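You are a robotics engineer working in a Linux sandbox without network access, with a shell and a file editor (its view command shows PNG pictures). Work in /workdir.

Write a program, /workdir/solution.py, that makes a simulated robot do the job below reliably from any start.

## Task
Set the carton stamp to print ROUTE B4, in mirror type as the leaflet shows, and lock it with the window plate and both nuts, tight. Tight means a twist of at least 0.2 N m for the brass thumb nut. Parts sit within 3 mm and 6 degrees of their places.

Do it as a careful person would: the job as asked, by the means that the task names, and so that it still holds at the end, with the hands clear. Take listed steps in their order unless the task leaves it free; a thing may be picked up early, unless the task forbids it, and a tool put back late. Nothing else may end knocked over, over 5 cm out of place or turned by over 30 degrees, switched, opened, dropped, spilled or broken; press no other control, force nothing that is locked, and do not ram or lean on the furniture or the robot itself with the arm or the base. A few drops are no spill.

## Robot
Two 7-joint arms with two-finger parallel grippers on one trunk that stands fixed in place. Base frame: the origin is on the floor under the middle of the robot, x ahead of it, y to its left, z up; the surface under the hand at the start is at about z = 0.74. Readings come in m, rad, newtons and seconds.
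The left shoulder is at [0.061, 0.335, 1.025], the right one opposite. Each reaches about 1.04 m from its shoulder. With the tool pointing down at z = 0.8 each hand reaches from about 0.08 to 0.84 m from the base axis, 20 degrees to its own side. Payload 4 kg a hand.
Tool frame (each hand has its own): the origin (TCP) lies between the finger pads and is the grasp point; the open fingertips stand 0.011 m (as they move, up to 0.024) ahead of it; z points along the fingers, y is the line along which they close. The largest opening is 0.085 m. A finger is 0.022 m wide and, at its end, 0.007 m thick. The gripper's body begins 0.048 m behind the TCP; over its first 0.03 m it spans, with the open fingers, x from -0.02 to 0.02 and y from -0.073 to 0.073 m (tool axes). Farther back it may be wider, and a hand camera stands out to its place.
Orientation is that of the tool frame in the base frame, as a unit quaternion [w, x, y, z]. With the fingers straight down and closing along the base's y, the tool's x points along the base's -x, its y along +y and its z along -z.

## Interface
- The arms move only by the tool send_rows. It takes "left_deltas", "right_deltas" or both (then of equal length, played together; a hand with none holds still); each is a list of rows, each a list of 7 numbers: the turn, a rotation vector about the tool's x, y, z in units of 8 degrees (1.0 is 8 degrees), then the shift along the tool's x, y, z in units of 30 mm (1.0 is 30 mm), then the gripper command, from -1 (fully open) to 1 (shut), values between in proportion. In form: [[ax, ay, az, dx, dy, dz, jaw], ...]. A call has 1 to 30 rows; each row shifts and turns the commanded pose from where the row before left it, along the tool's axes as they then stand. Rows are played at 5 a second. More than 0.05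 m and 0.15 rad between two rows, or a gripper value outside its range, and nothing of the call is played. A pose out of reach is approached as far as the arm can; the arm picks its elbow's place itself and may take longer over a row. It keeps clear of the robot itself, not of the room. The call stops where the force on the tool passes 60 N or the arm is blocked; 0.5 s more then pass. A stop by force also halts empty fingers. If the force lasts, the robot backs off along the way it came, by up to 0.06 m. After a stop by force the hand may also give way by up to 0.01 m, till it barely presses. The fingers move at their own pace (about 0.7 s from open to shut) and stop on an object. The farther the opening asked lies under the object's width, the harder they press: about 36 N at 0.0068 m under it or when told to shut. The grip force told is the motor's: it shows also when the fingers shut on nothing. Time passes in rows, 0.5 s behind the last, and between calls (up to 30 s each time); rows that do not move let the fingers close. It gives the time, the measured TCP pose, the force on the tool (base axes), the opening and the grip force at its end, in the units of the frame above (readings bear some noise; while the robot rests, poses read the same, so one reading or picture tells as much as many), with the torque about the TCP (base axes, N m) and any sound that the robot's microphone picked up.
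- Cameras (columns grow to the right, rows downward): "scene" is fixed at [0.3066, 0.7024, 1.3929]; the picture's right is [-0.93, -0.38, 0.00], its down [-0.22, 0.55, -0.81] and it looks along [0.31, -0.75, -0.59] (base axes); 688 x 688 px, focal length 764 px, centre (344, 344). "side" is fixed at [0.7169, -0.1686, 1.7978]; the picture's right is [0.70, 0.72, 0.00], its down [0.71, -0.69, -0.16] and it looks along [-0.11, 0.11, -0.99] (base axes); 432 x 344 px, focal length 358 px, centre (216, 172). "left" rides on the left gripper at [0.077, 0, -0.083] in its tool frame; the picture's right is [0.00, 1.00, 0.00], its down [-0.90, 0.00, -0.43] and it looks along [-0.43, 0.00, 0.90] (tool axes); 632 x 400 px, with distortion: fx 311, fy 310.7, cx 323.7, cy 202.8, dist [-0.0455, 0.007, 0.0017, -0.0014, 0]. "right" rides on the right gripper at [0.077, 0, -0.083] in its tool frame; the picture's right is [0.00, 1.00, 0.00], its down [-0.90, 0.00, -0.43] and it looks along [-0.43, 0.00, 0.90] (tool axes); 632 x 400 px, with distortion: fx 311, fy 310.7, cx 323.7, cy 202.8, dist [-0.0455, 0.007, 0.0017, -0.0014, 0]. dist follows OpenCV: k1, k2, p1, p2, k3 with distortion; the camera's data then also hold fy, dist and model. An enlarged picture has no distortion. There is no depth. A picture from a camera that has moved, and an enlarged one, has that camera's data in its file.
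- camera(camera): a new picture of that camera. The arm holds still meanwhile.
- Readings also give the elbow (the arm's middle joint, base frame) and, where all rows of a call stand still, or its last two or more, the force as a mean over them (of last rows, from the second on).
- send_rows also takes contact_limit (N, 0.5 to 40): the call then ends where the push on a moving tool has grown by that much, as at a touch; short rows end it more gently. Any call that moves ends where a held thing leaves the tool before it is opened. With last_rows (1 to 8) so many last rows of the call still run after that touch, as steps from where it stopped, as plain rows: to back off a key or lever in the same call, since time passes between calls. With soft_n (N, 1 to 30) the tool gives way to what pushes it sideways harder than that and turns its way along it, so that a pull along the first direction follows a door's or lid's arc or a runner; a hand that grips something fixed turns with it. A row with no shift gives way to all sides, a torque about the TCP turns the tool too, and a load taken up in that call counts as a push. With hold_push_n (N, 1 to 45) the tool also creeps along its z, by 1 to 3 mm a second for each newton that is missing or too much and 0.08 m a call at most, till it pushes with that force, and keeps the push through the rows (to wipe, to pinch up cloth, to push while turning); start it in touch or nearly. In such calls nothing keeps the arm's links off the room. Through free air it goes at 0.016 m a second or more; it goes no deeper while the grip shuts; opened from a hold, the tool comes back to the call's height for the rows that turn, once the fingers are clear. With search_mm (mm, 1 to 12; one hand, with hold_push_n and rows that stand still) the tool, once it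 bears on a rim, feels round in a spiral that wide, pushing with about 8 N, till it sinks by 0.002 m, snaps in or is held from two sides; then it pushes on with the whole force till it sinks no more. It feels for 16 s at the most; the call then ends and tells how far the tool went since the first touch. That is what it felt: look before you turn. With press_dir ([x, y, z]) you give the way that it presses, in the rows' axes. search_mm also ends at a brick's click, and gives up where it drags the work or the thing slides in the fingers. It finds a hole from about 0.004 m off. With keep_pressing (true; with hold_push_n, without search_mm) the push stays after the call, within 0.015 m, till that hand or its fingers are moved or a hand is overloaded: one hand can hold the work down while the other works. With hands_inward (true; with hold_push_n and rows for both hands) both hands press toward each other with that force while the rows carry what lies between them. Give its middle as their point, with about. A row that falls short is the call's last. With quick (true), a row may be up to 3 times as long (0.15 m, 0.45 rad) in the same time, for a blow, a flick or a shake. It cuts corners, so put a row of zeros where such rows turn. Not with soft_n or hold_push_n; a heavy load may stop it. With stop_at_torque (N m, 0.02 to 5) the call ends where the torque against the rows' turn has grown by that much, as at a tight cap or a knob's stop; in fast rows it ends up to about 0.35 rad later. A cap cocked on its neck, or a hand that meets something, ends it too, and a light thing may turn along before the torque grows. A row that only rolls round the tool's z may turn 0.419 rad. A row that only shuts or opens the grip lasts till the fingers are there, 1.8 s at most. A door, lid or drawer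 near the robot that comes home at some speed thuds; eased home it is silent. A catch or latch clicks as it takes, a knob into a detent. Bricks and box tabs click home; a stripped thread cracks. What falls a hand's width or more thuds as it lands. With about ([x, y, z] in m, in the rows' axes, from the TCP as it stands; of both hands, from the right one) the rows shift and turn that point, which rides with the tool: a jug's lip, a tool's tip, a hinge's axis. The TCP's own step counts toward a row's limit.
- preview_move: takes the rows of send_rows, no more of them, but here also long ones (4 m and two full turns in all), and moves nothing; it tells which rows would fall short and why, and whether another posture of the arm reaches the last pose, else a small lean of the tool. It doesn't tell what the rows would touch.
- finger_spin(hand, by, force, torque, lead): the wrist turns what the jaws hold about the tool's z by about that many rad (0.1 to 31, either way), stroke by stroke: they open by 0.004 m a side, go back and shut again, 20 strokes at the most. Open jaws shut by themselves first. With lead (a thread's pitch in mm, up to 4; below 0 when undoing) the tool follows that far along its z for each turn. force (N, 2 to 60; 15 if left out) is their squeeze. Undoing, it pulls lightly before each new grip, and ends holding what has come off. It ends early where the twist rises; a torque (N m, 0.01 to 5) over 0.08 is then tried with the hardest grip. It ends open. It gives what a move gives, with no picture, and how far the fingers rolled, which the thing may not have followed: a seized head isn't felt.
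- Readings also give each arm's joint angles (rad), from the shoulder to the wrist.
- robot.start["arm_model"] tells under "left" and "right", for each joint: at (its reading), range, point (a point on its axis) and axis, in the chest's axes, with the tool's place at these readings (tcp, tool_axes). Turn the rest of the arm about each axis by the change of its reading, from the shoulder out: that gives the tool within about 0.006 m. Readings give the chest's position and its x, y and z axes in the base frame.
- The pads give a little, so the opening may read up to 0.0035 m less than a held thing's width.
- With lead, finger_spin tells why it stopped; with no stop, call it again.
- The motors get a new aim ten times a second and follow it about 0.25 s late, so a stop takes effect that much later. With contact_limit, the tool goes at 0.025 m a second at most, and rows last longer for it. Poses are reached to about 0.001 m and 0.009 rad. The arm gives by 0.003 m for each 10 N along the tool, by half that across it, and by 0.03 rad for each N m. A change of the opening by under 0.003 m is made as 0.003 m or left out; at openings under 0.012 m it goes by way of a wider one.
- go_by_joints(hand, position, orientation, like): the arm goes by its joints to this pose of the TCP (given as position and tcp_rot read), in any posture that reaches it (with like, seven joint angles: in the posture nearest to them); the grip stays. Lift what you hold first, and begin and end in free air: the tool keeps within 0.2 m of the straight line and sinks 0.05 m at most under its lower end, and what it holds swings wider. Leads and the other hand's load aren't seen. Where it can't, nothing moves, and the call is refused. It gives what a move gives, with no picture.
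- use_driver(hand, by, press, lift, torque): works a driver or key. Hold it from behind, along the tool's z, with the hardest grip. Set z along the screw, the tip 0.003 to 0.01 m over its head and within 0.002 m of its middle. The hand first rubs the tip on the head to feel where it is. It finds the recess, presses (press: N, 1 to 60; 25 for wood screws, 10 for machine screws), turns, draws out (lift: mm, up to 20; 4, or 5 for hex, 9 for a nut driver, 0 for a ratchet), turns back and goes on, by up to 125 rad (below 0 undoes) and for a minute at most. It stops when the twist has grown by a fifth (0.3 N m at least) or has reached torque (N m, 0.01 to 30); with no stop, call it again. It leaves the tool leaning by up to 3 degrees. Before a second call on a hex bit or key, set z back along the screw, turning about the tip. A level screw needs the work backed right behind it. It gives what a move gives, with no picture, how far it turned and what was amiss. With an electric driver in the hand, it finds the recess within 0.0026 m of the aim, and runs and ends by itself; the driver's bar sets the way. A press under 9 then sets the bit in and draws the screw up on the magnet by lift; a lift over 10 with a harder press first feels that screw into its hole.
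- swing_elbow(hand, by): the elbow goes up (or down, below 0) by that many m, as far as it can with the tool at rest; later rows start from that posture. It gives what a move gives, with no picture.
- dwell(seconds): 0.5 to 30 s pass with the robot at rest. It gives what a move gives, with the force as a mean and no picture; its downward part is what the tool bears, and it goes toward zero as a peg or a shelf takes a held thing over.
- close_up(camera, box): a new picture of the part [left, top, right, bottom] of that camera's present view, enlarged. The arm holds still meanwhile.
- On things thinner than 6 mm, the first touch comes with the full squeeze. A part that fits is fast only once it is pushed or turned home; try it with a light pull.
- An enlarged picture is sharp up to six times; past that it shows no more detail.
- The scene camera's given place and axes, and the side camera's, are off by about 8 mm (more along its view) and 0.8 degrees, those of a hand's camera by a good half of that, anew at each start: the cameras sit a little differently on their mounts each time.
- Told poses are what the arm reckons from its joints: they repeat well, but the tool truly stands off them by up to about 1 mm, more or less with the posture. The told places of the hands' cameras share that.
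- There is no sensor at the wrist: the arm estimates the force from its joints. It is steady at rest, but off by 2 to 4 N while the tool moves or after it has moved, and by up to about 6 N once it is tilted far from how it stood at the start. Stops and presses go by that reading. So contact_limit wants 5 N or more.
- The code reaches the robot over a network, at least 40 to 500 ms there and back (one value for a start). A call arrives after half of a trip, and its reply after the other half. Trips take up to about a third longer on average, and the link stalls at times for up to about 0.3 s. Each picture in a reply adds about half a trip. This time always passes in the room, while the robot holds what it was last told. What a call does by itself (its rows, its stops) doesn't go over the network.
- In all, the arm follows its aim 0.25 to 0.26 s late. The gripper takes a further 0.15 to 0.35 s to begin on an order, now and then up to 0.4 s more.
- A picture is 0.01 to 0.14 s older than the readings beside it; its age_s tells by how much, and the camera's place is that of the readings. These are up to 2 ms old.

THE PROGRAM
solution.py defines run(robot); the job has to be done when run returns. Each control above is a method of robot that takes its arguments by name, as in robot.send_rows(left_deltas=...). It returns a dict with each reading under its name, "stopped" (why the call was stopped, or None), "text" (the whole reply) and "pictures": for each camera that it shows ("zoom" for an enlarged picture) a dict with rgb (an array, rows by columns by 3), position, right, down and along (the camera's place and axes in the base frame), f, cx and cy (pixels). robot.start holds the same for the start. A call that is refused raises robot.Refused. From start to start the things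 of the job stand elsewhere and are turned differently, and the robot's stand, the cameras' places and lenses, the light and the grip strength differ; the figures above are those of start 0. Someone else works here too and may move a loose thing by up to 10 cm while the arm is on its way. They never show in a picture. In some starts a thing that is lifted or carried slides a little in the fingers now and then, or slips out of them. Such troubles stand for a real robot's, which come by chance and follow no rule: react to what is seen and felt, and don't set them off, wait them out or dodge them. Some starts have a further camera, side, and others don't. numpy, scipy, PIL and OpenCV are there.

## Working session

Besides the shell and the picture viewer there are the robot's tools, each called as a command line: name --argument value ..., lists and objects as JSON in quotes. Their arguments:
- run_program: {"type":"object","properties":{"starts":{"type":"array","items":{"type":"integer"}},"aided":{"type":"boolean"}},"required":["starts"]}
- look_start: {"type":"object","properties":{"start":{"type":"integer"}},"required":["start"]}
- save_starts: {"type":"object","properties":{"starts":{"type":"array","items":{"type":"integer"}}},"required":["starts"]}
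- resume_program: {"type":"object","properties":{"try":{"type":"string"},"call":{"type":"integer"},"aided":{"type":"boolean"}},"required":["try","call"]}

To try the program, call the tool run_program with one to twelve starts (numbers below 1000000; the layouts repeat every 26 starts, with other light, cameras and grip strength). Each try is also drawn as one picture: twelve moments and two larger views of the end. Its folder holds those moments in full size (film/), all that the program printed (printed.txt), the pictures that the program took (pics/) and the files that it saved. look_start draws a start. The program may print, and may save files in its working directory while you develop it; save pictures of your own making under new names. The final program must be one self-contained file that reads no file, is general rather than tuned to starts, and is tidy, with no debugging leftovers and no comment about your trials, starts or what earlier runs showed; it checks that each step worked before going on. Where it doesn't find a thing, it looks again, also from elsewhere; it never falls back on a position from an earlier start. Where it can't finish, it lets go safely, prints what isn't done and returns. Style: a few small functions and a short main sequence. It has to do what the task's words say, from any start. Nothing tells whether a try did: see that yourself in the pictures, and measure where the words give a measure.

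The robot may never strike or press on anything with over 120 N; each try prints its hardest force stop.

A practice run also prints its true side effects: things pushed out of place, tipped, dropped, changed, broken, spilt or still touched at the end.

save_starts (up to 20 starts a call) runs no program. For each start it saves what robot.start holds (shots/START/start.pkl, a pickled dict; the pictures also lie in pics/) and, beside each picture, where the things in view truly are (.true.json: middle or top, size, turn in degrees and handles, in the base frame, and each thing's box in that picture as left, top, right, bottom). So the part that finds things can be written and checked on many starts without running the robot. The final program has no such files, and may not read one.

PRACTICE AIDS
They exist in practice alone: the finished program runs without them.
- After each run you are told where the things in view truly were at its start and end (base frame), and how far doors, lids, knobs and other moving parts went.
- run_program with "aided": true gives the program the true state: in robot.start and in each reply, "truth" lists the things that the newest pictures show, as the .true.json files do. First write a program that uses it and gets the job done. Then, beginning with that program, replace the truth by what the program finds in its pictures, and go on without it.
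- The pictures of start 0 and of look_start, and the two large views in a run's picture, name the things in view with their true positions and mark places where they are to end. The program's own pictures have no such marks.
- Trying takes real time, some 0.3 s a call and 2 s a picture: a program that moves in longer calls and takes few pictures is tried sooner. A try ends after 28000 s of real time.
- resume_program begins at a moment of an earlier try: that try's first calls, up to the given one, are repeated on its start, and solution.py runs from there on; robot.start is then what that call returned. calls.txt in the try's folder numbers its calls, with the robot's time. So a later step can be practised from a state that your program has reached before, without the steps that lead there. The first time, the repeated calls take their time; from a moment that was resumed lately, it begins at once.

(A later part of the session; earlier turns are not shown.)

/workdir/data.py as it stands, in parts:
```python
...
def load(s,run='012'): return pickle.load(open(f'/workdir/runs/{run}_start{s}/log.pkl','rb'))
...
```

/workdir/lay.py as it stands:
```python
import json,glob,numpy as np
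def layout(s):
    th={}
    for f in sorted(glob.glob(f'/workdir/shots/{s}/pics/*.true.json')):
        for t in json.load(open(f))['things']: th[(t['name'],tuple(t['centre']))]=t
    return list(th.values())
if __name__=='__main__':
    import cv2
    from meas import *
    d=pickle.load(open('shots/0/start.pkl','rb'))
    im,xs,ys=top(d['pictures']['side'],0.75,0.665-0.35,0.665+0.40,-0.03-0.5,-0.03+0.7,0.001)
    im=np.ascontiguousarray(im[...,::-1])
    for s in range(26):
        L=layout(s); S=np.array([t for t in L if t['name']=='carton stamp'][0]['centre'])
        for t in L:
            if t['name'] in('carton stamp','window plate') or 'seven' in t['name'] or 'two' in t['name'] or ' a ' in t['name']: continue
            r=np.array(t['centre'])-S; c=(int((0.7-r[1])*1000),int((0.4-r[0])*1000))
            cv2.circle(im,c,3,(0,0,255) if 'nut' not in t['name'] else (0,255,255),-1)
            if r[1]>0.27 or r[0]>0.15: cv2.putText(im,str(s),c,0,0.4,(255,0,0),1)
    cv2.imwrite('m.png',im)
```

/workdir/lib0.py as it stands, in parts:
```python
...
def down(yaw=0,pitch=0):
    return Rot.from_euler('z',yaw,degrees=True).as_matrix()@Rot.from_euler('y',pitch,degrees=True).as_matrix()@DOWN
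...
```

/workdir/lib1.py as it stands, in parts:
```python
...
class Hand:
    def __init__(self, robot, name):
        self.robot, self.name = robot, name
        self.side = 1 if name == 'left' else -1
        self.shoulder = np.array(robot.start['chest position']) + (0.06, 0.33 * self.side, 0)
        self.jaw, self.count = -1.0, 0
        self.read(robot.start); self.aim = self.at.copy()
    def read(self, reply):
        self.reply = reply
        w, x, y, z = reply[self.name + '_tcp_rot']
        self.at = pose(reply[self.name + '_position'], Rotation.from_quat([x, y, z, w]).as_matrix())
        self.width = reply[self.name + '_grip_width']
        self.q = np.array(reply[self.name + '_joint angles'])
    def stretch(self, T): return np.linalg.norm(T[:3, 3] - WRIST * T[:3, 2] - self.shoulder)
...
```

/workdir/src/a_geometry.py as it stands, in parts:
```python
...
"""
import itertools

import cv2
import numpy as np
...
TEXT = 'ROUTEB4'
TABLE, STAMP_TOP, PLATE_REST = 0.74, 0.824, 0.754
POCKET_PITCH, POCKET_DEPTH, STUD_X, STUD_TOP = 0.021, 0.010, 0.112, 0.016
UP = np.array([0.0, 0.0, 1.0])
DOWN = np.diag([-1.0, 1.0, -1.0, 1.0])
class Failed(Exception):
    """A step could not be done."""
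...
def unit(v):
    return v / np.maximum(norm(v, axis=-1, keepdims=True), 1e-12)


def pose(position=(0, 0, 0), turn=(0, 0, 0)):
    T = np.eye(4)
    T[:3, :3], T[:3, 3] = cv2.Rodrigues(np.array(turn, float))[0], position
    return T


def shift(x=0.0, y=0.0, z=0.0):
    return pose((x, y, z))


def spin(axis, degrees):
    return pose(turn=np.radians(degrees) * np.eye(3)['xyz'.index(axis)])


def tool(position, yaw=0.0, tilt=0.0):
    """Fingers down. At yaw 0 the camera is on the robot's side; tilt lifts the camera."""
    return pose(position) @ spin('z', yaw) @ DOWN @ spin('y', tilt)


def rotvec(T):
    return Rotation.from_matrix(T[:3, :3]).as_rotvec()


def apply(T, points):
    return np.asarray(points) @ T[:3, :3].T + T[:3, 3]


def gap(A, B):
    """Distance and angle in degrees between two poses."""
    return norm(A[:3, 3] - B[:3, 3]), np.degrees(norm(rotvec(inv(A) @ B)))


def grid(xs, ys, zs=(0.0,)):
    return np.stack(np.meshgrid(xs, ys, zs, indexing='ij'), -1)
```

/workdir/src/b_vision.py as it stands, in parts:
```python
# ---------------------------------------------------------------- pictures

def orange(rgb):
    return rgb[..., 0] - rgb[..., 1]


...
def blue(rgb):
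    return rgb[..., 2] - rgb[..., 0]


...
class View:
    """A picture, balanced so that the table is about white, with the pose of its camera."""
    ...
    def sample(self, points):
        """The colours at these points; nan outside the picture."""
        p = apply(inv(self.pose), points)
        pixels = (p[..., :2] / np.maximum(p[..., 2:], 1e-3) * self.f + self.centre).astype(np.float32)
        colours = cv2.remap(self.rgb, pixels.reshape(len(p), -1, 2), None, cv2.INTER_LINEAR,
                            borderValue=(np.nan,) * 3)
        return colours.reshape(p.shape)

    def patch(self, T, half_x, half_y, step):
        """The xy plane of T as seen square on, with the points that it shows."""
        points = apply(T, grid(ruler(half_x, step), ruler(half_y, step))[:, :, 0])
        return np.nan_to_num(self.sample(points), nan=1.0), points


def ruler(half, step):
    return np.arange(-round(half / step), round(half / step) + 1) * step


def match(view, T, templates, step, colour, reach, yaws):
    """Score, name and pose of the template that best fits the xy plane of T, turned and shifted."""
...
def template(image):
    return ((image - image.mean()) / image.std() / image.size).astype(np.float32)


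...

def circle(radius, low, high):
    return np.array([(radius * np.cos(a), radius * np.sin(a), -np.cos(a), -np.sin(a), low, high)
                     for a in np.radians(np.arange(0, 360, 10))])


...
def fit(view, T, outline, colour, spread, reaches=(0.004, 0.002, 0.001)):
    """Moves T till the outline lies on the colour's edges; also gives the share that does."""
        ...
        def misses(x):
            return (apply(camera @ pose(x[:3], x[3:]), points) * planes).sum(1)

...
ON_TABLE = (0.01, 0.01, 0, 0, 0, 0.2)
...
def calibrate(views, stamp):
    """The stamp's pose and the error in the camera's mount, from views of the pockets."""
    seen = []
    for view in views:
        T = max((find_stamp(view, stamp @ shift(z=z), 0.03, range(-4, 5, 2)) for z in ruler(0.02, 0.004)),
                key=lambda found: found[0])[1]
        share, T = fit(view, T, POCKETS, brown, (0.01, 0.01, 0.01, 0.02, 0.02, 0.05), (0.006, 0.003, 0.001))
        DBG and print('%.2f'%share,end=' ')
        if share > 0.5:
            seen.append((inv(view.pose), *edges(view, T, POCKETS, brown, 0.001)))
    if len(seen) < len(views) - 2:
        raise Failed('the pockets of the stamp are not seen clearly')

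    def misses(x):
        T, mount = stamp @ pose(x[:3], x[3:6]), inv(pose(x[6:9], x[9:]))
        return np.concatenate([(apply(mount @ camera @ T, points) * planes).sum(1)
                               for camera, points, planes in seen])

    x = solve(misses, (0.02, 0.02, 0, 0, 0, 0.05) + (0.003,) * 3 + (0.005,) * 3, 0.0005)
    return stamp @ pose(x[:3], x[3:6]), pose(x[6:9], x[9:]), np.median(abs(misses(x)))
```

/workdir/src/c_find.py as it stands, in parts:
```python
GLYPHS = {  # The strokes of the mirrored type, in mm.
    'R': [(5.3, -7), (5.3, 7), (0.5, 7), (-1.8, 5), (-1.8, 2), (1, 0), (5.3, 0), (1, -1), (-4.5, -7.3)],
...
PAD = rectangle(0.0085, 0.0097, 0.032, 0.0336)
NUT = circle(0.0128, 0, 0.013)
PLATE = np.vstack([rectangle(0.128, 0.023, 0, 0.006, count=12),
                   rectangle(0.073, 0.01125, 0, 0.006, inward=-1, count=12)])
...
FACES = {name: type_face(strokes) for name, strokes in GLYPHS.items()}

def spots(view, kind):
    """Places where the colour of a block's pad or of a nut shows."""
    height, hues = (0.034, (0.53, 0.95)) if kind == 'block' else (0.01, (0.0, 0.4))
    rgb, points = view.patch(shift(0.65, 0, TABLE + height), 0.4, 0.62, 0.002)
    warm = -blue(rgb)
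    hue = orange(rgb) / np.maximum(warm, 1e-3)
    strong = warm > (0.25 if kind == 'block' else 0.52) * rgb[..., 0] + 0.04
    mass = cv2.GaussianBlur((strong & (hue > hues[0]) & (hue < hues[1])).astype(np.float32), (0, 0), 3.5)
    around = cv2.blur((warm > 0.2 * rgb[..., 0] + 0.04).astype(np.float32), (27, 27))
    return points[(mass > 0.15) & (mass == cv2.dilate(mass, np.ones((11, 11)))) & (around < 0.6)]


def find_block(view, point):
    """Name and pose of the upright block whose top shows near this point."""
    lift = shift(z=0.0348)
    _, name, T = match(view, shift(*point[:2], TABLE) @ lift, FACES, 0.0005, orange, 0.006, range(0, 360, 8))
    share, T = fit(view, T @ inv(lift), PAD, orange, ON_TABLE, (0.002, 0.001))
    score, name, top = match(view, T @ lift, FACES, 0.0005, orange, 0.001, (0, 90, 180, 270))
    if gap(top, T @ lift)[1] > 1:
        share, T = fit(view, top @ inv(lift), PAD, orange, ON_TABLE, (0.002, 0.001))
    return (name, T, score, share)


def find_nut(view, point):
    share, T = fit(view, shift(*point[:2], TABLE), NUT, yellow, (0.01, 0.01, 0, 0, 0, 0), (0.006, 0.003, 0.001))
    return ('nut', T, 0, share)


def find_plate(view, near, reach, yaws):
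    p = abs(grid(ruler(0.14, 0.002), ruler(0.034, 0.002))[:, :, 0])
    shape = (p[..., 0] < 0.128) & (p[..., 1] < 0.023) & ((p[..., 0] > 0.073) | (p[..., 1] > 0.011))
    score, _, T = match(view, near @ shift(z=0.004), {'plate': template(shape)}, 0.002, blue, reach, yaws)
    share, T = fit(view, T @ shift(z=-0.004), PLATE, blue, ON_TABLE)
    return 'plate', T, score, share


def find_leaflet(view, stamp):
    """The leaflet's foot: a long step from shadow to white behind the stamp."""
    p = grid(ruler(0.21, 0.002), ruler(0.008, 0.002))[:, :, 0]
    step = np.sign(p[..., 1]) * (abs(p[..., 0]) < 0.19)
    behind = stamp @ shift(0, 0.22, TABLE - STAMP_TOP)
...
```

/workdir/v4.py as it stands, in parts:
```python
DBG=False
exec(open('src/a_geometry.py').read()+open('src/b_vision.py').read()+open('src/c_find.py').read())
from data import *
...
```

```bash
cd /workdir && python - <<'EOF'
s=open('src/b_vision.py').read()
s=s.replace("        DBG and print('%.2f'%share,end=' ')\n","").replace("len(views) - 2:","len(views) - 1:")
s=s.replace('''def circle(radius, low, high):
    return np.array([(radius * np.cos(a), radius * np.sin(a), -np.cos(a), -np.sin(a), low, high)
                     for a in np.radians(np.arange(0, 360, 10))])''','''def circle(radius, z, inward=1):
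    return np.array([(radius * np.cos(a), radius * np.sin(a), -inward * np.cos(a), -inward * np.sin(a), z, z)
                     for a in np.radians(np.arange(0, 360, 10))])''')
s=s.replace(", np.median(abs(misses(x)))","")
s=s.replace('''        return np.nan_to_num(self.sample(points), nan=1.0), points
''','''        return np.nan_to_num(self.sample(points), nan=1.0), points

    def covers(self, point):
        return np.isfinite(self.sample(point + grid(*[(-0.015, 0.015)] * 2))).all()
''')
open('src/b_vision.py','w').write(s)
s=open('src/c_find.py').read()
s=s.replace("NUT = circle(0.0128, 0, 0.013)","NUT = np.vstack([circle(0.0128, 0.013), circle(0.0042, 0.013, inward=-1)])")
s=s[:s.index("def spots(")]+'''def spots(view, kind):
    """Places where the colour of a block's pad or of a nut shows."""
    rgb, points = view.patch(shift(0.65, 0, TABLE + (0.034 if kind == 'block' else 0.01)), 0.4, 0.62, 0.002)
    warm = -blue(rgb)
    hue = orange(rgb) / np.maximum(warm, 1e-3)
    if kind == 'block':
        mask = (orange(rgb) > 0.2) & (hue > 0.53) & (hue < 0.95)
    else:
        mask = (warm > 0.52 * rgb[..., 0] + 0.04) & (hue < 0.4)
    mass = cv2.GaussianBlur(mask.astype(np.float32), (0, 0), 3.5)
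    crowd = cv2.blur((warm > 0.2 * rgb[..., 0] + 0.04).astype(np.float32), (27, 27))
    peaks = (mass > 0.1) & (mass == cv2.dilate(mass, np.ones((11, 11)))) & (crowd < 0.6)
    return points[peaks]


def find_block(view, point, floor=TABLE):
    """The upright block whose top shows near this point, or None."""
    lift = shift(z=0.0348)
    T = match(view, shift(*point[:2], floor) @ lift, FACES, 0.0005, orange, 0.006, range(0, 360, 8))[2]
    for _ in range(2):
        T = fit(view, T @ inv(lift), PAD, orange, ON_TABLE, (0.002, 0.001))[1]
        score, name, T = match(view, T @ lift, FACES, 0.0005, orange, 0.001, (0, 90, 180, 270))
    share, T = fit(view, T @ inv(lift), PAD, orange, ON_TABLE, (0.002, 0.001))
    return Thing(name, T) if score > 0.72 and share > 0.6 else None


def find_nut(view, point, floor=TABLE):
    radius = norm(grid(ruler(0.017, 0.0005), ruler(0.017, 0.0005))[:, :, 0], axis=-1)
    ring = {'nut': template((radius > 0.0042) & (radius < 0.0128))}
    score, _, T = match(view, shift(*point[:2], floor + 0.013), ring, 0.0005, yellow, 0.008, [0])
    share, T = fit(view, T @ shift(z=-0.013), NUT, yellow, (0.01, 0.01, 0, 0, 0, 0), (0.002, 0.001))
    return Thing('nut', T) if score > 0.72 and share > 0.6 else None


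def find_plate(view, near, reach, yaws):
    p = abs(grid(ruler(0.14, 0.002), ruler(0.034, 0.002))[:, :, 0])
    shape = (p[..., 0] < 0.128) & (p[..., 1] < 0.023) & ((p[..., 0] > 0.073) | (p[..., 1] > 0.011))
    score, _, T = match(view, near @ shift(z=0.004), {'plate': template(shape)}, 0.002, blue, reach, yaws)
    share, T = fit(view, T @ shift(z=-0.004), PLATE, blue, ON_TABLE)
    return Thing('plate', T) if score > 0.72 and share > 0.3 else None


def find_leaflet(view, stamp):
    """The leaflet's foot: a long step from shadow to white behind the stamp."""
    p = grid(ruler(0.22, 0.002), ruler(0.008, 0.002))[:, :, 0]
    step = {'leaflet': template(np.sign(p[..., 1]) * (abs(p[..., 0]) < 0.2))}
    behind = stamp @ shift(0, 0.22, TABLE - STAMP_TOP)
    score, _, T = match(view, behind, step, 0.002, lambda rgb: rgb[..., 2], 0.15, range(-10, 11))
    return score, T


def label_contrast(view, block):
    """How strongly a dark print stands out on the block's front."""
    face = view.sample(apply(block, grid(ruler(0.0065, 0.0003), [-0.01], 0.0215 + ruler(0.0065, 0.0003))))
    dark, light = np.percentile(face.mean(-1), (8, 75))
    return 1 - dark / light


'''
s=s.replace("GLYPHS = {","""@dataclass(eq=False)
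class Thing:
    name: str
    pose: np.ndarray
    placed: bool = False
    front_known: bool = False


GLYPHS = {""")
open('src/c_find.py','w').write(s)
s=open('src/a_geometry.py').read()
s=s.replace("import itertools\n","import itertools\nfrom dataclasses import dataclass\n")
open('src/a_geometry.py','w').write(s)
EOF
cat > src/d_hand.py <<'EOF'
# ---------------------------------------------------------------- the arms

MOUNT = pose((0.0767, 0, -0.0826)) @ spin('y', -25.5) @ spin('z', 90)
TOOL_LENGTH, REACH, TRAVEL_HEIGHT = 0.3095, 0.727, 0.93
HOME_JOINTS = (-0.4, 0.45, -0.5, 1.6, 0.25, 1.2, 0.9)


def fingertip(width):
    """How far the fingertips stand ahead of the TCP at this opening."""
    return np.sqrt(0.0575 ** 2 - (width / 2 - 0.0057) ** 2) - 0.033


def swing_and_twist(T):
    swing = unit(np.cross(-UP, T[:3, 2])) * np.arccos(np.clip(-T[2, 2], -1, 1))
    level = pose(turn=-swing) @ T @ DOWN
    return swing, np.arctan2(level[1, 0], level[0, 0])


class Hand:
    """One arm with its gripper and its camera."""

    def __init__(self, robot, name):
        self.robot, self.name, self.side = robot, name, 1 if name == 'left' else -1
        self.shoulder = np.array(robot.start['chest position']) + (0.06, 0.33 * self.side, 0)
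        self.white = np.median(robot.start['pictures'][name]['rgb'].reshape(-1, 3), 0)
        self.correction, self.stamp, self.jaw = np.eye(4), None, -1.0
        self.read(robot.start)

    def read(self, reply):
        w, x, y, z = reply[self.name + '_tcp_rot']
        self.at = pose(reply[self.name + '_position'], Rotation.from_quat([x, y, z, w]).as_rotvec())
        self.aim, self.calls, self.stopped = self.at, 0, reply.get('stopped')
        self.width, self.joints = reply[self.name + '_grip_width'], reply[self.name + '_joint angles']

    def wrist(self, T):
        return T[:3, 3] - TOOL_LENGTH * T[:3, 2] - self.shoulder

    def lean(self, T):
        """T, leaned away from the shoulder as far as is needed to reach it."""
        for _ in range(400):
            if norm(self.wrist(T)) <= REACH:
                break
            axis = unit(np.cross(T[:3, 2], T[:3, 3] - self.shoulder))
            T = T @ pose(turn=0.002 * axis @ T[:3, :3])
        return T

    def wrist_angles(self, T):
        """The last two joints' angles at T, with the elbow up and a little out."""
        length, out = norm(self.wrist(T)), unit(self.wrist(T))
        sag = np.arccos(np.clip((length ** 2 + 0.3143 ** 2 - 0.4208 ** 2) / (2 * length * 0.3143), -1, 1))
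        elbow = UP + (0, 0.3 * self.side, 0)
        forearm = (out * np.cos(sag) - unit(elbow - out * (elbow @ out)) * np.sin(sag)) @ T[:3, :3]
        return np.arccos(forearm[2]), -self.side * np.arctan2(forearm[1], forearm[0])

    def reaches(self, T, slack=0.0):
        if norm(self.wrist(T)) > REACH + slack:
            return False
        bend, roll = self.wrist_angles(T)
        return 0.45 < bend < 1.9 and abs(roll) < 2.65

    def way_to(self, goal, step):
        """A straight way that turns the tool in the direction that its last joint allows."""
        (swing0, twist0), (swing1, twist1) = swing_and_twist(self.aim), swing_and_twist(goal)
        start, line, ways = self.aim[:3, 3], goal[:3, 3] - self.aim[:3, 3], []
        for twist in (twist1 - twist0 + np.pi) % (2 * np.pi) + np.array([-1, -3, 1]) * np.pi:
            count = int(max(norm(line) / step, (abs(twist) + norm(swing1 - swing0)) / 0.12)) + 1
            way = [self.lean(pose(start + k * line, swing0 + k * (swing1 - swing0))
                             @ pose(turn=(twist0 + k * twist) * UP) @ DOWN)
                   for k in np.arange(1, count + 1) / count]
            rolls = np.unwrap([self.joints[6]] + [self.wrist_angles(T)[1] for T in way])
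            ways.append((abs(rolls[-1]), way))
        return min(ways, key=lambda option: option[0])[1]

    def play(self, way, **options):
        """Sends the poses as rows; tells whether the tool got to the last one."""
        for first in range(0, len(way), 30):
            poses, calls = [self.aim] + way[first:first + 30], self.calls + 1
            steps = [inv(a) @ b for a, b in zip(poses, poses[1:])]
            rows = [np.r_[np.degrees(rotvec(d)) / 8, d[:3, 3] / 0.03, self.jaw].tolist() for d in steps]
            self.read(self.robot.send_rows(**{self.name + '_deltas': rows}, **options))
            distance, angle = gap(poses[-1], self.at)
            if self.stopped or distance > 0.005 or angle > 1.7:
                return False
            # The readings scatter round the commanded pose, so they correct it only in part.
            off, weight = inv(poses[-1]) @ self.at, 1 / min(calls, 5)
            self.aim, self.calls = poses[-1] @ pose(weight * off[:3, 3], weight * rotvec(off)), calls
        return True

    def feel_to(self, goal, limit=8):
        """Goes slowly and stops at a touch."""
        return self.play(self.way_to(goal, 0.003), contact_limit=limit)

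    def move(self, goal, step=0.035):
        for _ in range(3):
            way = self.way_to(goal, step)
            if self.play(way + way[-1:]):
                return
        raise Failed(f'the {self.name} hand did not get where it was sent ({self.stopped or "out of reach"})')

    def rise(self, height=TRAVEL_HEIGHT):
        if self.aim[2, 3] < height - 0.005:
            self.move(shift(z=height - self.aim[2, 3]) @ self.aim, 0.02)

    def travel(self, goal):
        """Up, across and down."""
        self.rise()
        self.move(shift(z=max(TRAVEL_HEIGHT - goal[2, 3], 0)) @ goal)
        if goal[2, 3] < TRAVEL_HEIGHT:
            self.move(goal, 0.02)

    def park(self):
        home = tool((0.42, 0.39 * self.side, 0.98), 90 * self.side)
        if gap(self.at, home)[0] > 0.01:
            self.travel(home)
        if abs(np.subtract(self.joints, HOME_JOINTS)).max() > 1.2:
            x, y, z, w = Rotation.from_matrix(home[:3, :3]).as_quat().tolist()
            self.read(self.robot.go_by_joints(hand=self.name, position=home[:3, 3].tolist(),
                                              orientation=[w, x, y, z], like=list(HOME_JOINTS)))

    def grip(self, width):
        jaw = float(np.clip(1 - 2 * width / 0.085, -1, 1))
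        if jaw != self.jaw:
            self.jaw = jaw
            self.play([self.aim] * 3)

    def look(self, point=None, half=0.03):
        """The whole view, or an enlarged one of the surroundings of a point."""
        box = np.array([0, 0, 632, 400])
        if point is not None:
            p = apply(inv(self.at @ MOUNT @ self.correction), point + grid(*[(-half, half)] * 2).reshape(-1, 3))
            pixels = np.clip(311 * p[:, :2] / np.maximum(p[:, 2:], 0.01) + (323, 202), 0, (632, 400))
            size = np.clip(np.ptp(pixels, axis=0), (106, 68), (632, 400))
            corner = np.clip((pixels.min(0) + pixels.max(0) - size) / 2, 0, (632, 400) - size)
            box = np.r_[corner, corner + size].astype(int)
        picture = self.robot.close_up(camera=self.name, box=box.tolist())['pictures']['zoom']
        return View(picture, self.white, self.correction)


EOF
cat > src/e_plan.py <<'EOF'
# ---------------------------------------------------------------- room and grasps

def solid(T, half_x, half_y, top):
    """An obstacle: a box in the frame T that is open downward."""
    return inv(T), np.array([half_x, half_y, top])


def solids_of(thing):
    if thing.name == 'plate':
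        return [solid(thing.pose, 0.128, 0.023, 0.006), solid(thing.pose, 0.093, 0.032, 0)]
    if thing.name == 'nut':
        return [solid(thing.pose, 0.013, 0.013, 0.013)]
    return [solid(thing.pose, 0.009, 0.015, 0.012), solid(thing.pose, 0.009, 0.010, 0.036)]


def solids_of_stamp(stamp):
    solids = [solid(stamp, 0.158, 0.045, -0.076), solid(stamp, 0.130, 0.026, 0)]
    for side in (1, -1):
        solids += [solid(stamp @ shift(0.1155 * side), 0.026, 0.037, -0.018),
                   solid(stamp @ shift(STUD_X * side), 0.005, 0.005, STUD_TOP)]
    return solids


def clearance(points, solids):
    least = np.inf
    for into, size in solids:
        p = apply(into, points)
        p[:, :2] = abs(p[:, :2])
        least = min(least, (p - size).max(1).min())
    return least


@functools.cache
def gripper_points(width):
    """Points on the fingers, their links, the body, the cameras and the wrist, in the tool frame."""
    h, t = width * 500, fingertip(width) * 1000
    profile = np.array([(20, 0, -48), (17, h - 1, t - 40), (11, h, t - 38), (11, h, t), (11, h + 7.5, t),
                        (11, h + 7.5, t - 6), (9, h + 14, t - 6.5), (14, h + 14, t - 39), (14, h + 32, t - 48),
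                        (14, 68, -72), (20, 68, -95)])
    line = np.linspace(profile[:-1], profile[1:], 6).reshape(-1, 3)
    points = [line * (across, side, 1) for across in (-1, 0, 1) for side in (-1, 1)]
    for x0, x1, y, z0, z1 in [(-54, -30, 15, -122, -84), (65, 98, 22, -115, -83), (-38, 38, 38, -200, -102),
                              (38, 78, 46, -165, -139), (-46, 46, 46, -310, -200)]:
        points.append(grid(np.linspace(x0, x1, 4), np.linspace(-y, y, 4), np.linspace(z0, z1, 4)).reshape(-1, 3))
    return np.vstack(points) / 1000


@dataclass
class Grasp:
    """The tool's pose in a thing's frame as it closes, and once the pads have squared the thing."""
    closing: np.ndarray
    holding: np.ndarray
    width: float
    opening: float
    cost: float
    fits_place: bool = True


def grasp(width, spare, tip, yaw, tilt, cost, skew=0, roll=0, fits_place=True):
    """The fingertips' middle comes to tip, given along the tool's yaw."""
    turned = spin('z', yaw)
    tilted = shift(*tip) @ spin('x', roll) @ tool((0, 0, 0), 0, tilt) @ shift(z=-fingertip(width))
    return Grasp(spin('z', skew) @ turned @ tilted, turned @ tilted, width, width + spare, cost, fits_place)


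def block_grasps():
    for yaw, tilt, aside, (height, spare), skew in itertools.product(
            (0, 90, 180, 270), range(-48, 49, 6), (0, -3, 3, -6, 6), ((0.0155, 0.013), (0.021, 0.008)), (0, 15, -15)):
        fits = yaw % 180 == 0 and abs(tilt) <= 30
        if skew and (fits or aside) or abs(aside) > 3 and aside * tilt < 0:
            continue
        cost = (tilt / 20) ** 2 + (aside / 5) ** 2 + (height > 0.02) * 2 + abs(skew) / 10
        tip = (aside / 1000, 0, height + 0.011 * abs(np.sin(np.radians(tilt))))
        yield grasp(0.018 if yaw % 180 else 0.02, spare + (0.004 if skew else 0), tip, yaw, tilt, cost, skew,
                    fits_place=fits)


def nut_grasps():
    for yaw, tilt, spare in itertools.product(range(0, 360, 15), range(-40, 41, 8), (0.013, 0.008)):
        tip = (0, 0, 0.003 + 0.011 * abs(np.sin(np.radians(tilt))))
        yield grasp(0.0255, spare, tip, yaw, tilt, (tilt / 20) ** 2 + (spare < 0.01) * 2, fits_place=tilt == 0)


def plate_grasps():
    """A far plate is reached by rolling the tool; the higher finger still has to cover its edge."""
    for yaw, tilt, roll in itertools.product((0, 180), range(0, 31, 5), range(-18, 19)):
        tip = (0, 0, 0.0025 - 0.023 * abs(np.tan(np.radians(roll))))
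        yield grasp(0.046, 0.012, tip, yaw, tilt, abs(roll) / 4 + tilt / 20, roll=roll)


GRASPS = {'block': list(block_grasps()), 'nut': list(nut_grasps()), 'plate': list(plate_grasps())}


class Bench:
    """What is known of the things on the table."""

    def __init__(self):
        self.things, self.stamp, self.leaflet = [], None, None

    def named(self, name):
        return [thing for thing in self.things if thing.name == name and not thing.placed]

    def note(self, new):
        """Enters a sighting in place of what was known of that thing or of that spot."""
        for old in [old for old in self.things if not old.placed]:
            distance, angle = gap(old.pose, new.pose)
            same = old.name == new.name
            if same and old.front_known and distance < 0.006 and abs(angle - 90) > 70:
                new.pose, new.front_known = new.pose @ spin('z', 180 * (angle > 90)), True
            if distance < 0.015 or same and new.name != 'nut':
                self.things.remove(old)
        self.things.append(new)

    def solids(self, stamp, but=None):
        solids = solids_of_stamp(stamp)
        if self.leaflet is not None:
            solids.append(solid(self.leaflet @ spin('x', -28) @ shift(y=0.1), 0.215, 0.1, 0.33))
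        return solids + [part for thing in self.things if thing is not but for part in solids_of(thing)]

    def in_sight(self, point, camera):
        solids = self.solids(self.stamp)
        return clearance(np.linspace(point, camera, 80)[3:], solids) > 0

    def grasp_cost(self, hand, T, opening, but):
        """Infinite where the hand would not reach or not fit; else higher the tighter it is."""
        if not hand.reaches(T, 0.008):
            return np.inf
        points = apply(hand.lean(T), gripper_points(opening))
        room = clearance(points, self.solids(hand.stamp, but))
        if room < 0.0015 or points[:, 2].min() < TABLE + 0.0015:
            return np.inf
        # Beyond the ground that the job's things stand on, the room is not known.
        hull = ConvexHull([thing.pose[:2, 3] for thing in self.things] + [T[:2, 3], (0.3, 0.4), (0.3, -0.4)])
        astray = (points[points[:, 2] < 0.91, :2] @ hull.equations[:, :2].T + hull.equations[:, 2]).max()
        strain = max(norm(hand.wrist(T)) - REACH + 0.005, 0) / 0.005 + (hand.wrist_angles(T)[1] / 2.2) ** 4
        return max(0.008 - room, 0) / 0.002 + max(astray - 0.055, 0) / 0.01 + strain

    def free_spots(self, thing):
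        """Poses on the table in front of the stamp where a thing can be set down and taken anew."""
        solids, ring = self.solids(self.stamp, thing), circle(0.01, 0)[:, [0, 1, 4]]
        if thing.name == 'plate':
            ring = apply(self.stamp, PLATE[:, [0, 1, 4]]) - self.stamp[:3, 3]
        places = grid(np.arange(0.44, 0.6, 0.02), ruler(0.14, 0.02), [TABLE]).reshape(-1, 3)
        best = max(places, key=lambda p: min(clearance(p + ring, solids), 0.06) - 0.05 * norm(p[:2] - (0.52, 0)))
        yaws = [0] if thing.name == 'plate' else range(0, 360, 30)
        return [pose(best, rotvec(self.stamp)) @ spin('z', yaw) for yaw in yaws]

    def plan(self, hands, thing, places):
        """Hand, grasp and goal: one of places(hand) if a grasp suits both ends, else a free spot."""
        grasps = sorted(GRASPS.get(thing.name, GRASPS['block']), key=lambda option: option.cost)
        raised = shift(z=0.018 if thing.name == 'plate' else 0)
        for final in (True, False):
            best = (np.inf, None)
            for hand in hands:
                goals = places(hand) if final else self.free_spots(thing)
                for option in grasps:
                    if option.cost > best[0] or final and not option.fits_place:
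                        continue
                    cost = option.cost + self.grasp_cost(hand, thing.pose @ option.closing, option.opening, thing)
                    for goal in goals if cost < best[0] else ():
                        total = cost + self.grasp_cost(hand, raised @ goal @ option.holding, option.opening, thing)
                        if not final:
                            total += gap(goal, places(hand)[0])[1] / 180
                        if total < best[0]:
                            best = total, (hand, option, goal, final)
            if best[1]:
                return best[1]
        raise Failed(f'no hand can get at {thing.name}')


EOF
sed -i 's/^import itertools/import functools\nimport itertools/' src/a_geometry.py
cat > p1.py <<'EOF'
import sys,time
exec(''.join(open(f'src/{n}.py').read() for n in ('a_geometry','b_vision','c_find','d_hand','e_plan')))
from lay import layout
import pickle
class Rb: start=pickle.load(open('shots/0/start.pkl','rb'))
NAME={'four':'4','seven':'7','two':'2','thumb':'nut','plate':'plate'}
def bench(s):
    L=layout(s); B=Bench(); S=[t for t in L if t['name']=='carton stamp'][0]['centre']
    B.stamp=pose((*S[:2],STAMP_TOP))@spin('z',-90)
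    for t in L:
        if 'block' in t['name'] or 'brass' in t['name'] or t['name']=='window plate':
            n=t['name'].split()[1]; n=NAME.get(n,n.upper())
            B.things.append(Thing(n,pose((*t['centre'][:2],t['foot_top_z'][0]))@spin('z',t['yaw'])))
    for n,d,y in (('7',(-.03,-.26),-95),('2',(.01,.2),-96),('A',(.09,.2),-88)):
        if not B.named(n): B.things.append(Thing(n,pose((S[0]+d[0],S[1]+d[1],TABLE))@spin('z',y)))
    f=f'shots/{s}/leaflet.npy'
    B.leaflet=B.stamp@shift({24:-0.01,11:0,16:-0.07}.get(s,0.02),{3:0.21,16:0.17,11:0.175}.get(s,0.195),TABLE-STAMP_TOP)
    return B
if __name__=='__main__':
  for s in map(int,sys.argv[1:]):
    B=bench(s); H=[Hand(Rb,'left'),Hand(Rb,'right')]
    for h in H: h.stamp=B.stamp
    out=[];t0=time.time()
    jobs=[(c,[B.stamp@shift((3-k)*POCKET_PITCH,0,-POCKET_DEPTH)]) for k,c in enumerate(TEXT)]+[('plate',[B.stamp@shift(z=0.002)])]+[('nut',[B.stamp@shift(STUD_X*k,0,0.008)@spin('z',y) for y in range(0,360,30)]) for k in (1,-1)]
    for n,goals in jobs:
        if not B.named(n): out.append(n+':missing'); continue
        th=B.named(n)[0]; o=n+':'
        for _ in range(3):
            try: h,g,goal,final=B.plan(H,th,lambda h:goals)
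            except Failed: o+='FAIL'; th.pose=goals[0]; break
            T=th.pose@g.closing; room=clearance(apply(h.lean(T),gripper_points(g.opening)),B.solids(B.stamp,th))
            tilt=np.degrees(np.arccos(-T[2,2]))
            o+=h.name[0].upper()+'%.0f'%tilt+('' if room>0.008 else '(%.0f)'%(room*1000))+('' if g.opening-g.width>0.01 else 'n')+('' if np.allclose(g.closing,g.holding) else 's')+('' if final else '>')
            if n=='plate': o+=' roll%.0f'%np.degrees(np.arcsin(abs(T[2,1])))
            th.pose=goal
            if final: break
        th.placed=True; out.append(o)
    print(s,' '.join(out),'%.0fs'%(time.time()-t0),flush=True)
EOF
python p1.py $(seq 0 12) > a.txt & python p1.py $(seq 13 25) > b.txt; wait; cat a.txt b.txt
```

```text
0 R:L12 O:R0 U:L6 T:L6 E:R18 B:L6 4:L6 plate:R13 roll12 nut:R0 nut:L0 2s
1 R:L6 O:L6 U:L24 T:L6 E:L18 B:L6 4:R30 plate:L20 roll13 nut:R0 nut:L0 3s
2 R:L6 O:R6 U:L6 T:L6 E:L6 B:L6 4:L0 plate:L11 roll11 nut:L0(8) nut:R8>L0 2s
3 R:R0 O:R24 U:R6 T:L12 E:R6 B:L30(4) 4:L6 plate:R11 roll11 nut:R0 nut:R0 2s
4 R:L12 O:R18 U:L6 T:L6 E:L6 B:L6 4:R0>L6 plate:L20 roll13 nut:R0 nut:L0 2s
5 R:R6 O:L6 U:L6 T:L6 E:L6 B:L6 4:R12 plate:L15 roll11 nut:L0>R0 nut:L0 3s
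6 R:L18 O:R6 U:R18 T:L18 E:R6(7) B:L6 4:L6 plate:R11 roll11 nut:R0 nut:R0 2s
7 R:L24 O:R6 U:R6 T:L18 E:L12 B:L12 4:R24 plate:FAIL nut:R0 nut:L0 3s
8 R:L18(5) O:L6 U:L18(4) T:L12 E:R12 B:L6 4:L6 plate:L11 roll11 nut:R0 nut:L0 3s
9 R:L18>R0 O:R6 U:R18 T:R12 E:L6 B:L6 4:R6 plate:R11 roll11 nut:R0 nut:L0 3s
10 R:L0 O:R0(7)s>R6 U:R12 T:L6(6)s>L6 E:R12 B:L6 4:L6 plate:L15 roll11 nut:R0 nut:L0 4s
11 R:L0 O:L6 U:L6 T:L6 E:R24>L6 B:L6 4:L6 plate:L9 roll8 nut:L0 nut:L0 2s
12 R:L6 O:R6 U:R6 T:L30s>L6 E:L6 B:L18 4:R12 plate:L15 roll11 nut:R0 nut:L0 2s
13 R:L18 O:L6 U:R6 T:L6 E:R6 B:L6(7) 4:R6 plate:L15 roll11 nut:L8>R0 nut:L0 2s
14 R:L12 O:L6 U:L0(8) T:R0 E:L12 B:L6 4:L6 plate:R13 roll12 nut:R0 nut:L0 2s
15 R:L0 O:R12 U:R6 T:L6 E:R6 B:L6 4:R12>L6 plate:L15 roll11 nut:R0 nut:L0 2s
16 R:L6 O:L6 U:L6 T:L6 E:L6(8) B:L6 4:L6 plate:L11 roll11 nut:L0 nut:L0 2s
17 R:L12 O:L6>L6 U:L6 T:L12 E:L0 B:L6 4:R30 plate:L20 roll13 nut:R0 nut:L0 3s
18 R:R0 O:R6 U:R12 T:L6 E:R6 B:L6 4:L6 plate:L15 roll11 nut:R0 nut:R16>L0 3s
19 R:L0 O:R6 U:R6 T:L6 E:L30 B:L18>L6 4:L6 plate:L14 roll10 nut:R0 nut:L0 3s
20 R:L6 O:L6 U:R24 T:L12(2)n E:R18 B:L6 4:L24 plate:L9 roll9 nut:L0 nut:L0 3s
21 R:R0 O:R6 U:R6 T:R6(7) E:R12 B:L0 4:R6 plate:R11 roll11 nut:R0 nut:L0 3s
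22 R:L6 O:L6 U:L6(3)n T:L6 E:R0(4) B:L6 4:R12 plate:L15 roll11 nut:R0 nut:L0 2s
23 R:R24 O:L6 U:L6 T:R0s>R6 E:L6 B:L6 4:R0 plate:R13 roll12 nut:R0 nut:L0 3s
24 R:L6 O:L6 U:L6 T:L0 E:R0 B:L6(8) 4:R24>L6 plate:L15 roll11 nut:R0 nut:L0 2s
25 R:L30n O:L6 U:R6 T:L6 E:R0 B:L6 4:R18 plate:R13 roll12 nut:R0 nut:L0 2s
```

```bash
cd /workdir && python - <<'EOF'
s=open('src/e_plan.py').read()
s=s.replace("((0.0155, 0.013), (0.021, 0.008))","((0.017, 0.013), (0.021, 0.008))").replace("max(0.008 - room, 0) / 0.002","max(0.007 - room, 0) / 0.001")
s=s.replace('''    for yaw, tilt, roll in itertools.product((0, 180), range(0, 31, 5), range(-18, 19)):
        tip = (0, 0, 0.0025 - 0.023 * abs(np.tan(np.radians(roll))))
        yield grasp(0.046, 0.012, tip, yaw, tilt, abs(roll) / 4 + tilt / 20, roll=roll)
''','''    for yaw, tilt, roll, aside in itertools.product((0, 180), range(0, 26, 5), range(-18, 19), (0, -15, -30)):
        tip = (aside / 1000, 0, 0.0025 + 0.006 * np.sin(np.radians(tilt)) - 0.023 * abs(np.tan(np.radians(roll))))
        yield grasp(0.046, 0.011, tip, yaw, tilt, abs(roll) / 2 + tilt / 20 + (aside / 15) ** 2, roll=roll)
''')
s=s.replace("points[:, 2].min() < TABLE + 0.0015","points[:, 2].min() < TABLE + 0.0005")
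old=s[s.index("        for final in (True, False):"):]
new='''        best = np.inf, None
        for final, hand in itertools.product((True, False), hands):
            goals = places(hand) if final else self.free_spots(thing)
            for option in grasps:
                cost = option.cost + (0 if final else 5)
                if cost > best[0] or final and not option.fits_place:
                    continue
                cost += self.grasp_cost(hand, thing.pose @ option.closing, option.opening, thing)
                for goal in goals if cost < best[0] else ():
                    total = cost + self.grasp_cost(hand, raised @ goal @ option.holding, option.opening, thing)
                    total += 0 if final else gap(goal, places(hand)[0])[1] / 180
                    if total < best[0]:
                        best = total, (hand, option, goal, final)
        if best[1] is None:
            raise Failed(f'no hand can get at {thing.name}')
        return best[1]


'''
s=s.replace(old,new)
open('src/e_plan.py','w').write(s)
s=open('p1.py').read()
s=s.replace("o+=' roll%.0f'%np.degrees(np.arcsin(abs(T[2,1])))","o+=' roll%.0f off%.0f low%.1f'%(np.degrees(np.arcsin(abs(h.lean(T)[2,1]))),1000*apply(g.holding,(0,0,fingertip(0.046)))[0],1000*(apply(h.lean(T),gripper_points(0.046))[:,2].min()-0.74))")
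s=s.replace("        th=B.named(n)[0]; o=n+':'","        th=B.named(n)[0] if n!='nut' else min(B.named(n),key=lambda t:gap(t.pose,goals[0])[0]); o=n+':'")
open('p1.py','w').write(s)
EOF
python p1.py $(seq 0 12) > a.txt & python p1.py $(seq 13 25) > b.txt; wait; cat a.txt b.txt
```

```text
0 R:L12 O:R0 U:L6 T:L6 E:R18 B:L6 4:L6 plate:R14 roll10 off0 low6.3 nut:R0 nut:L0 3s
1 R:L6 O:L6 U:L24 T:L6 E:L18 B:L6 4:R30 plate:L25 roll15 off0 low0.9 nut:R0 nut:L0 4s
2 R:L6 O:R0 U:L6 T:L6 E:L6 B:L6 4:L0 plate:L13 roll8 off0 low8.2 nut:R0 nut:L0(8) 2s
3 R:R0 O:R24 U:R6 T:L12 E:R6 B:L30(6) 4:L6 plate:R10 roll9 off0 low7.7 nut:R0 nut:L0 3s
4 R:L12 O:R18 U:L6 T:L6 E:L6 B:L6 4:R0>L6 plate:L25 roll15 off0 low0.9 nut:R8>R0 nut:L0 4s
5 R:R6 O:L6 U:L6 T:L6 E:L6 B:L6 4:R12 plate:L17 roll9 off0 low6.8 nut:R0 nut:L0 3s
6 R:L18 O:R6 U:R18 T:L18 E:R6(8) B:L6 4:R0 plate:R10 roll9 off0 low7.7 nut:R0 nut:R0 4s
7 R:L24 O:R0 U:R6 T:L18 E:L12 B:L12 4:R18 plate:R25 roll15 off0 low0.7 nut:R0 nut:L0 4s
8 R:L18(5) O:L6 U:L24(5) T:L12 E:R12 B:L6 4:L6 plate:L13 roll8 off0 low8.2 nut:R0 nut:L0 4s
9 R:L18>R0 O:R6 U:R18 T:R12 E:L6 B:L6 4:R6 plate:R10 roll9 off0 low7.7 nut:R0 nut:L0 4s
10 R:L0 O:R0(7)s>R6 U:R12 T:L6(6)s>L6 E:R12 B:L6 4:L6 plate:L17 roll9 off0 low6.8 nut:R0 nut:L0 5s
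11 R:L0 O:L6 U:L6 T:L6 E:R24>L6 B:L6 4:L6 plate:L9 roll8 off0 low8.6 nut:L0 nut:L0 2s
12 R:L6 O:R6 U:R6 T:L30s>L6 E:L6 B:L18 4:L6(7) plate:L17 roll9 off0 low6.8 nut:R0 nut:L0 3s
13 R:L18 O:L6 U:R6 T:L6 E:R6 B:L6(7) 4:R6 plate:L17 roll9 off0 low6.8 nut:R0 nut:L0 3s
14 R:L12 O:L6 U:L0(8) T:R0 E:L12 B:L6 4:L6 plate:R14 roll10 off0 low6.3 nut:R0 nut:L0 4s
15 R:L0 O:R12 U:R6 T:R0 E:R6 B:L6 4:R12>L6 plate:L17 roll9 off0 low6.8 nut:R0 nut:L0 3s
16 R:L6 O:L6 U:L6 T:L6 E:L6(8) B:L6 4:L6 plate:L13 roll8 off0 low8.2 nut:R0 nut:L0 4s
17 R:L12 O:L12(7)>L6 U:L6 T:L12 E:L0 B:L6 4:R12>L6 plate:L25 roll15 off0 low0.9 nut:R0 nut:L0 4s
18 R:R0 O:R6 U:R12 T:L6 E:R6 B:L6 4:L6 plate:L17 roll9 off0 low6.8 nut:R0 nut:L0 3s
19 R:L0 O:R6 U:R6 T:R0 E:R0 B:L18>L6 4:L6 plate:L21 roll7 off0 low8.3 nut:R0(7) nut:L0 4s
20 R:L6 O:L6 U:R24 T:L0>L6 E:R18 B:L6 4:L24 plate:L9 roll7 off0 low9.5 nut:L0 nut:L0 4s
21 R:R0 O:R6 U:R6 T:R6(7) E:R12 B:L0 4:R6 plate:R10 roll9 off0 low7.7 nut:R0 nut:L0 4s
22 R:L6 O:L6 U:R0(7)>R6 T:L6 E:R0(4) B:L6 4:R12 plate:L17 roll9 off0 low6.8 nut:R0 nut:L0 4s
23 R:R24 O:L6 U:L6 T:R0s>R6 E:L6 B:R0 4:R0 plate:R14 roll10 off0 low6.3 nut:R0 nut:L0 3s
24 R:L6 O:L6 U:L6 T:L0 E:R0 B:L6(8) 4:R24>L6 plate:L17 roll9 off0 low6.8 nut:R0 nut:L0 3s
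25 R:L18>R0 O:L6 U:R6 T:L6 E:R0 B:L6 4:R18 plate:R14 roll10 off0 low6.3 nut:R0 nut:L0 3s
```

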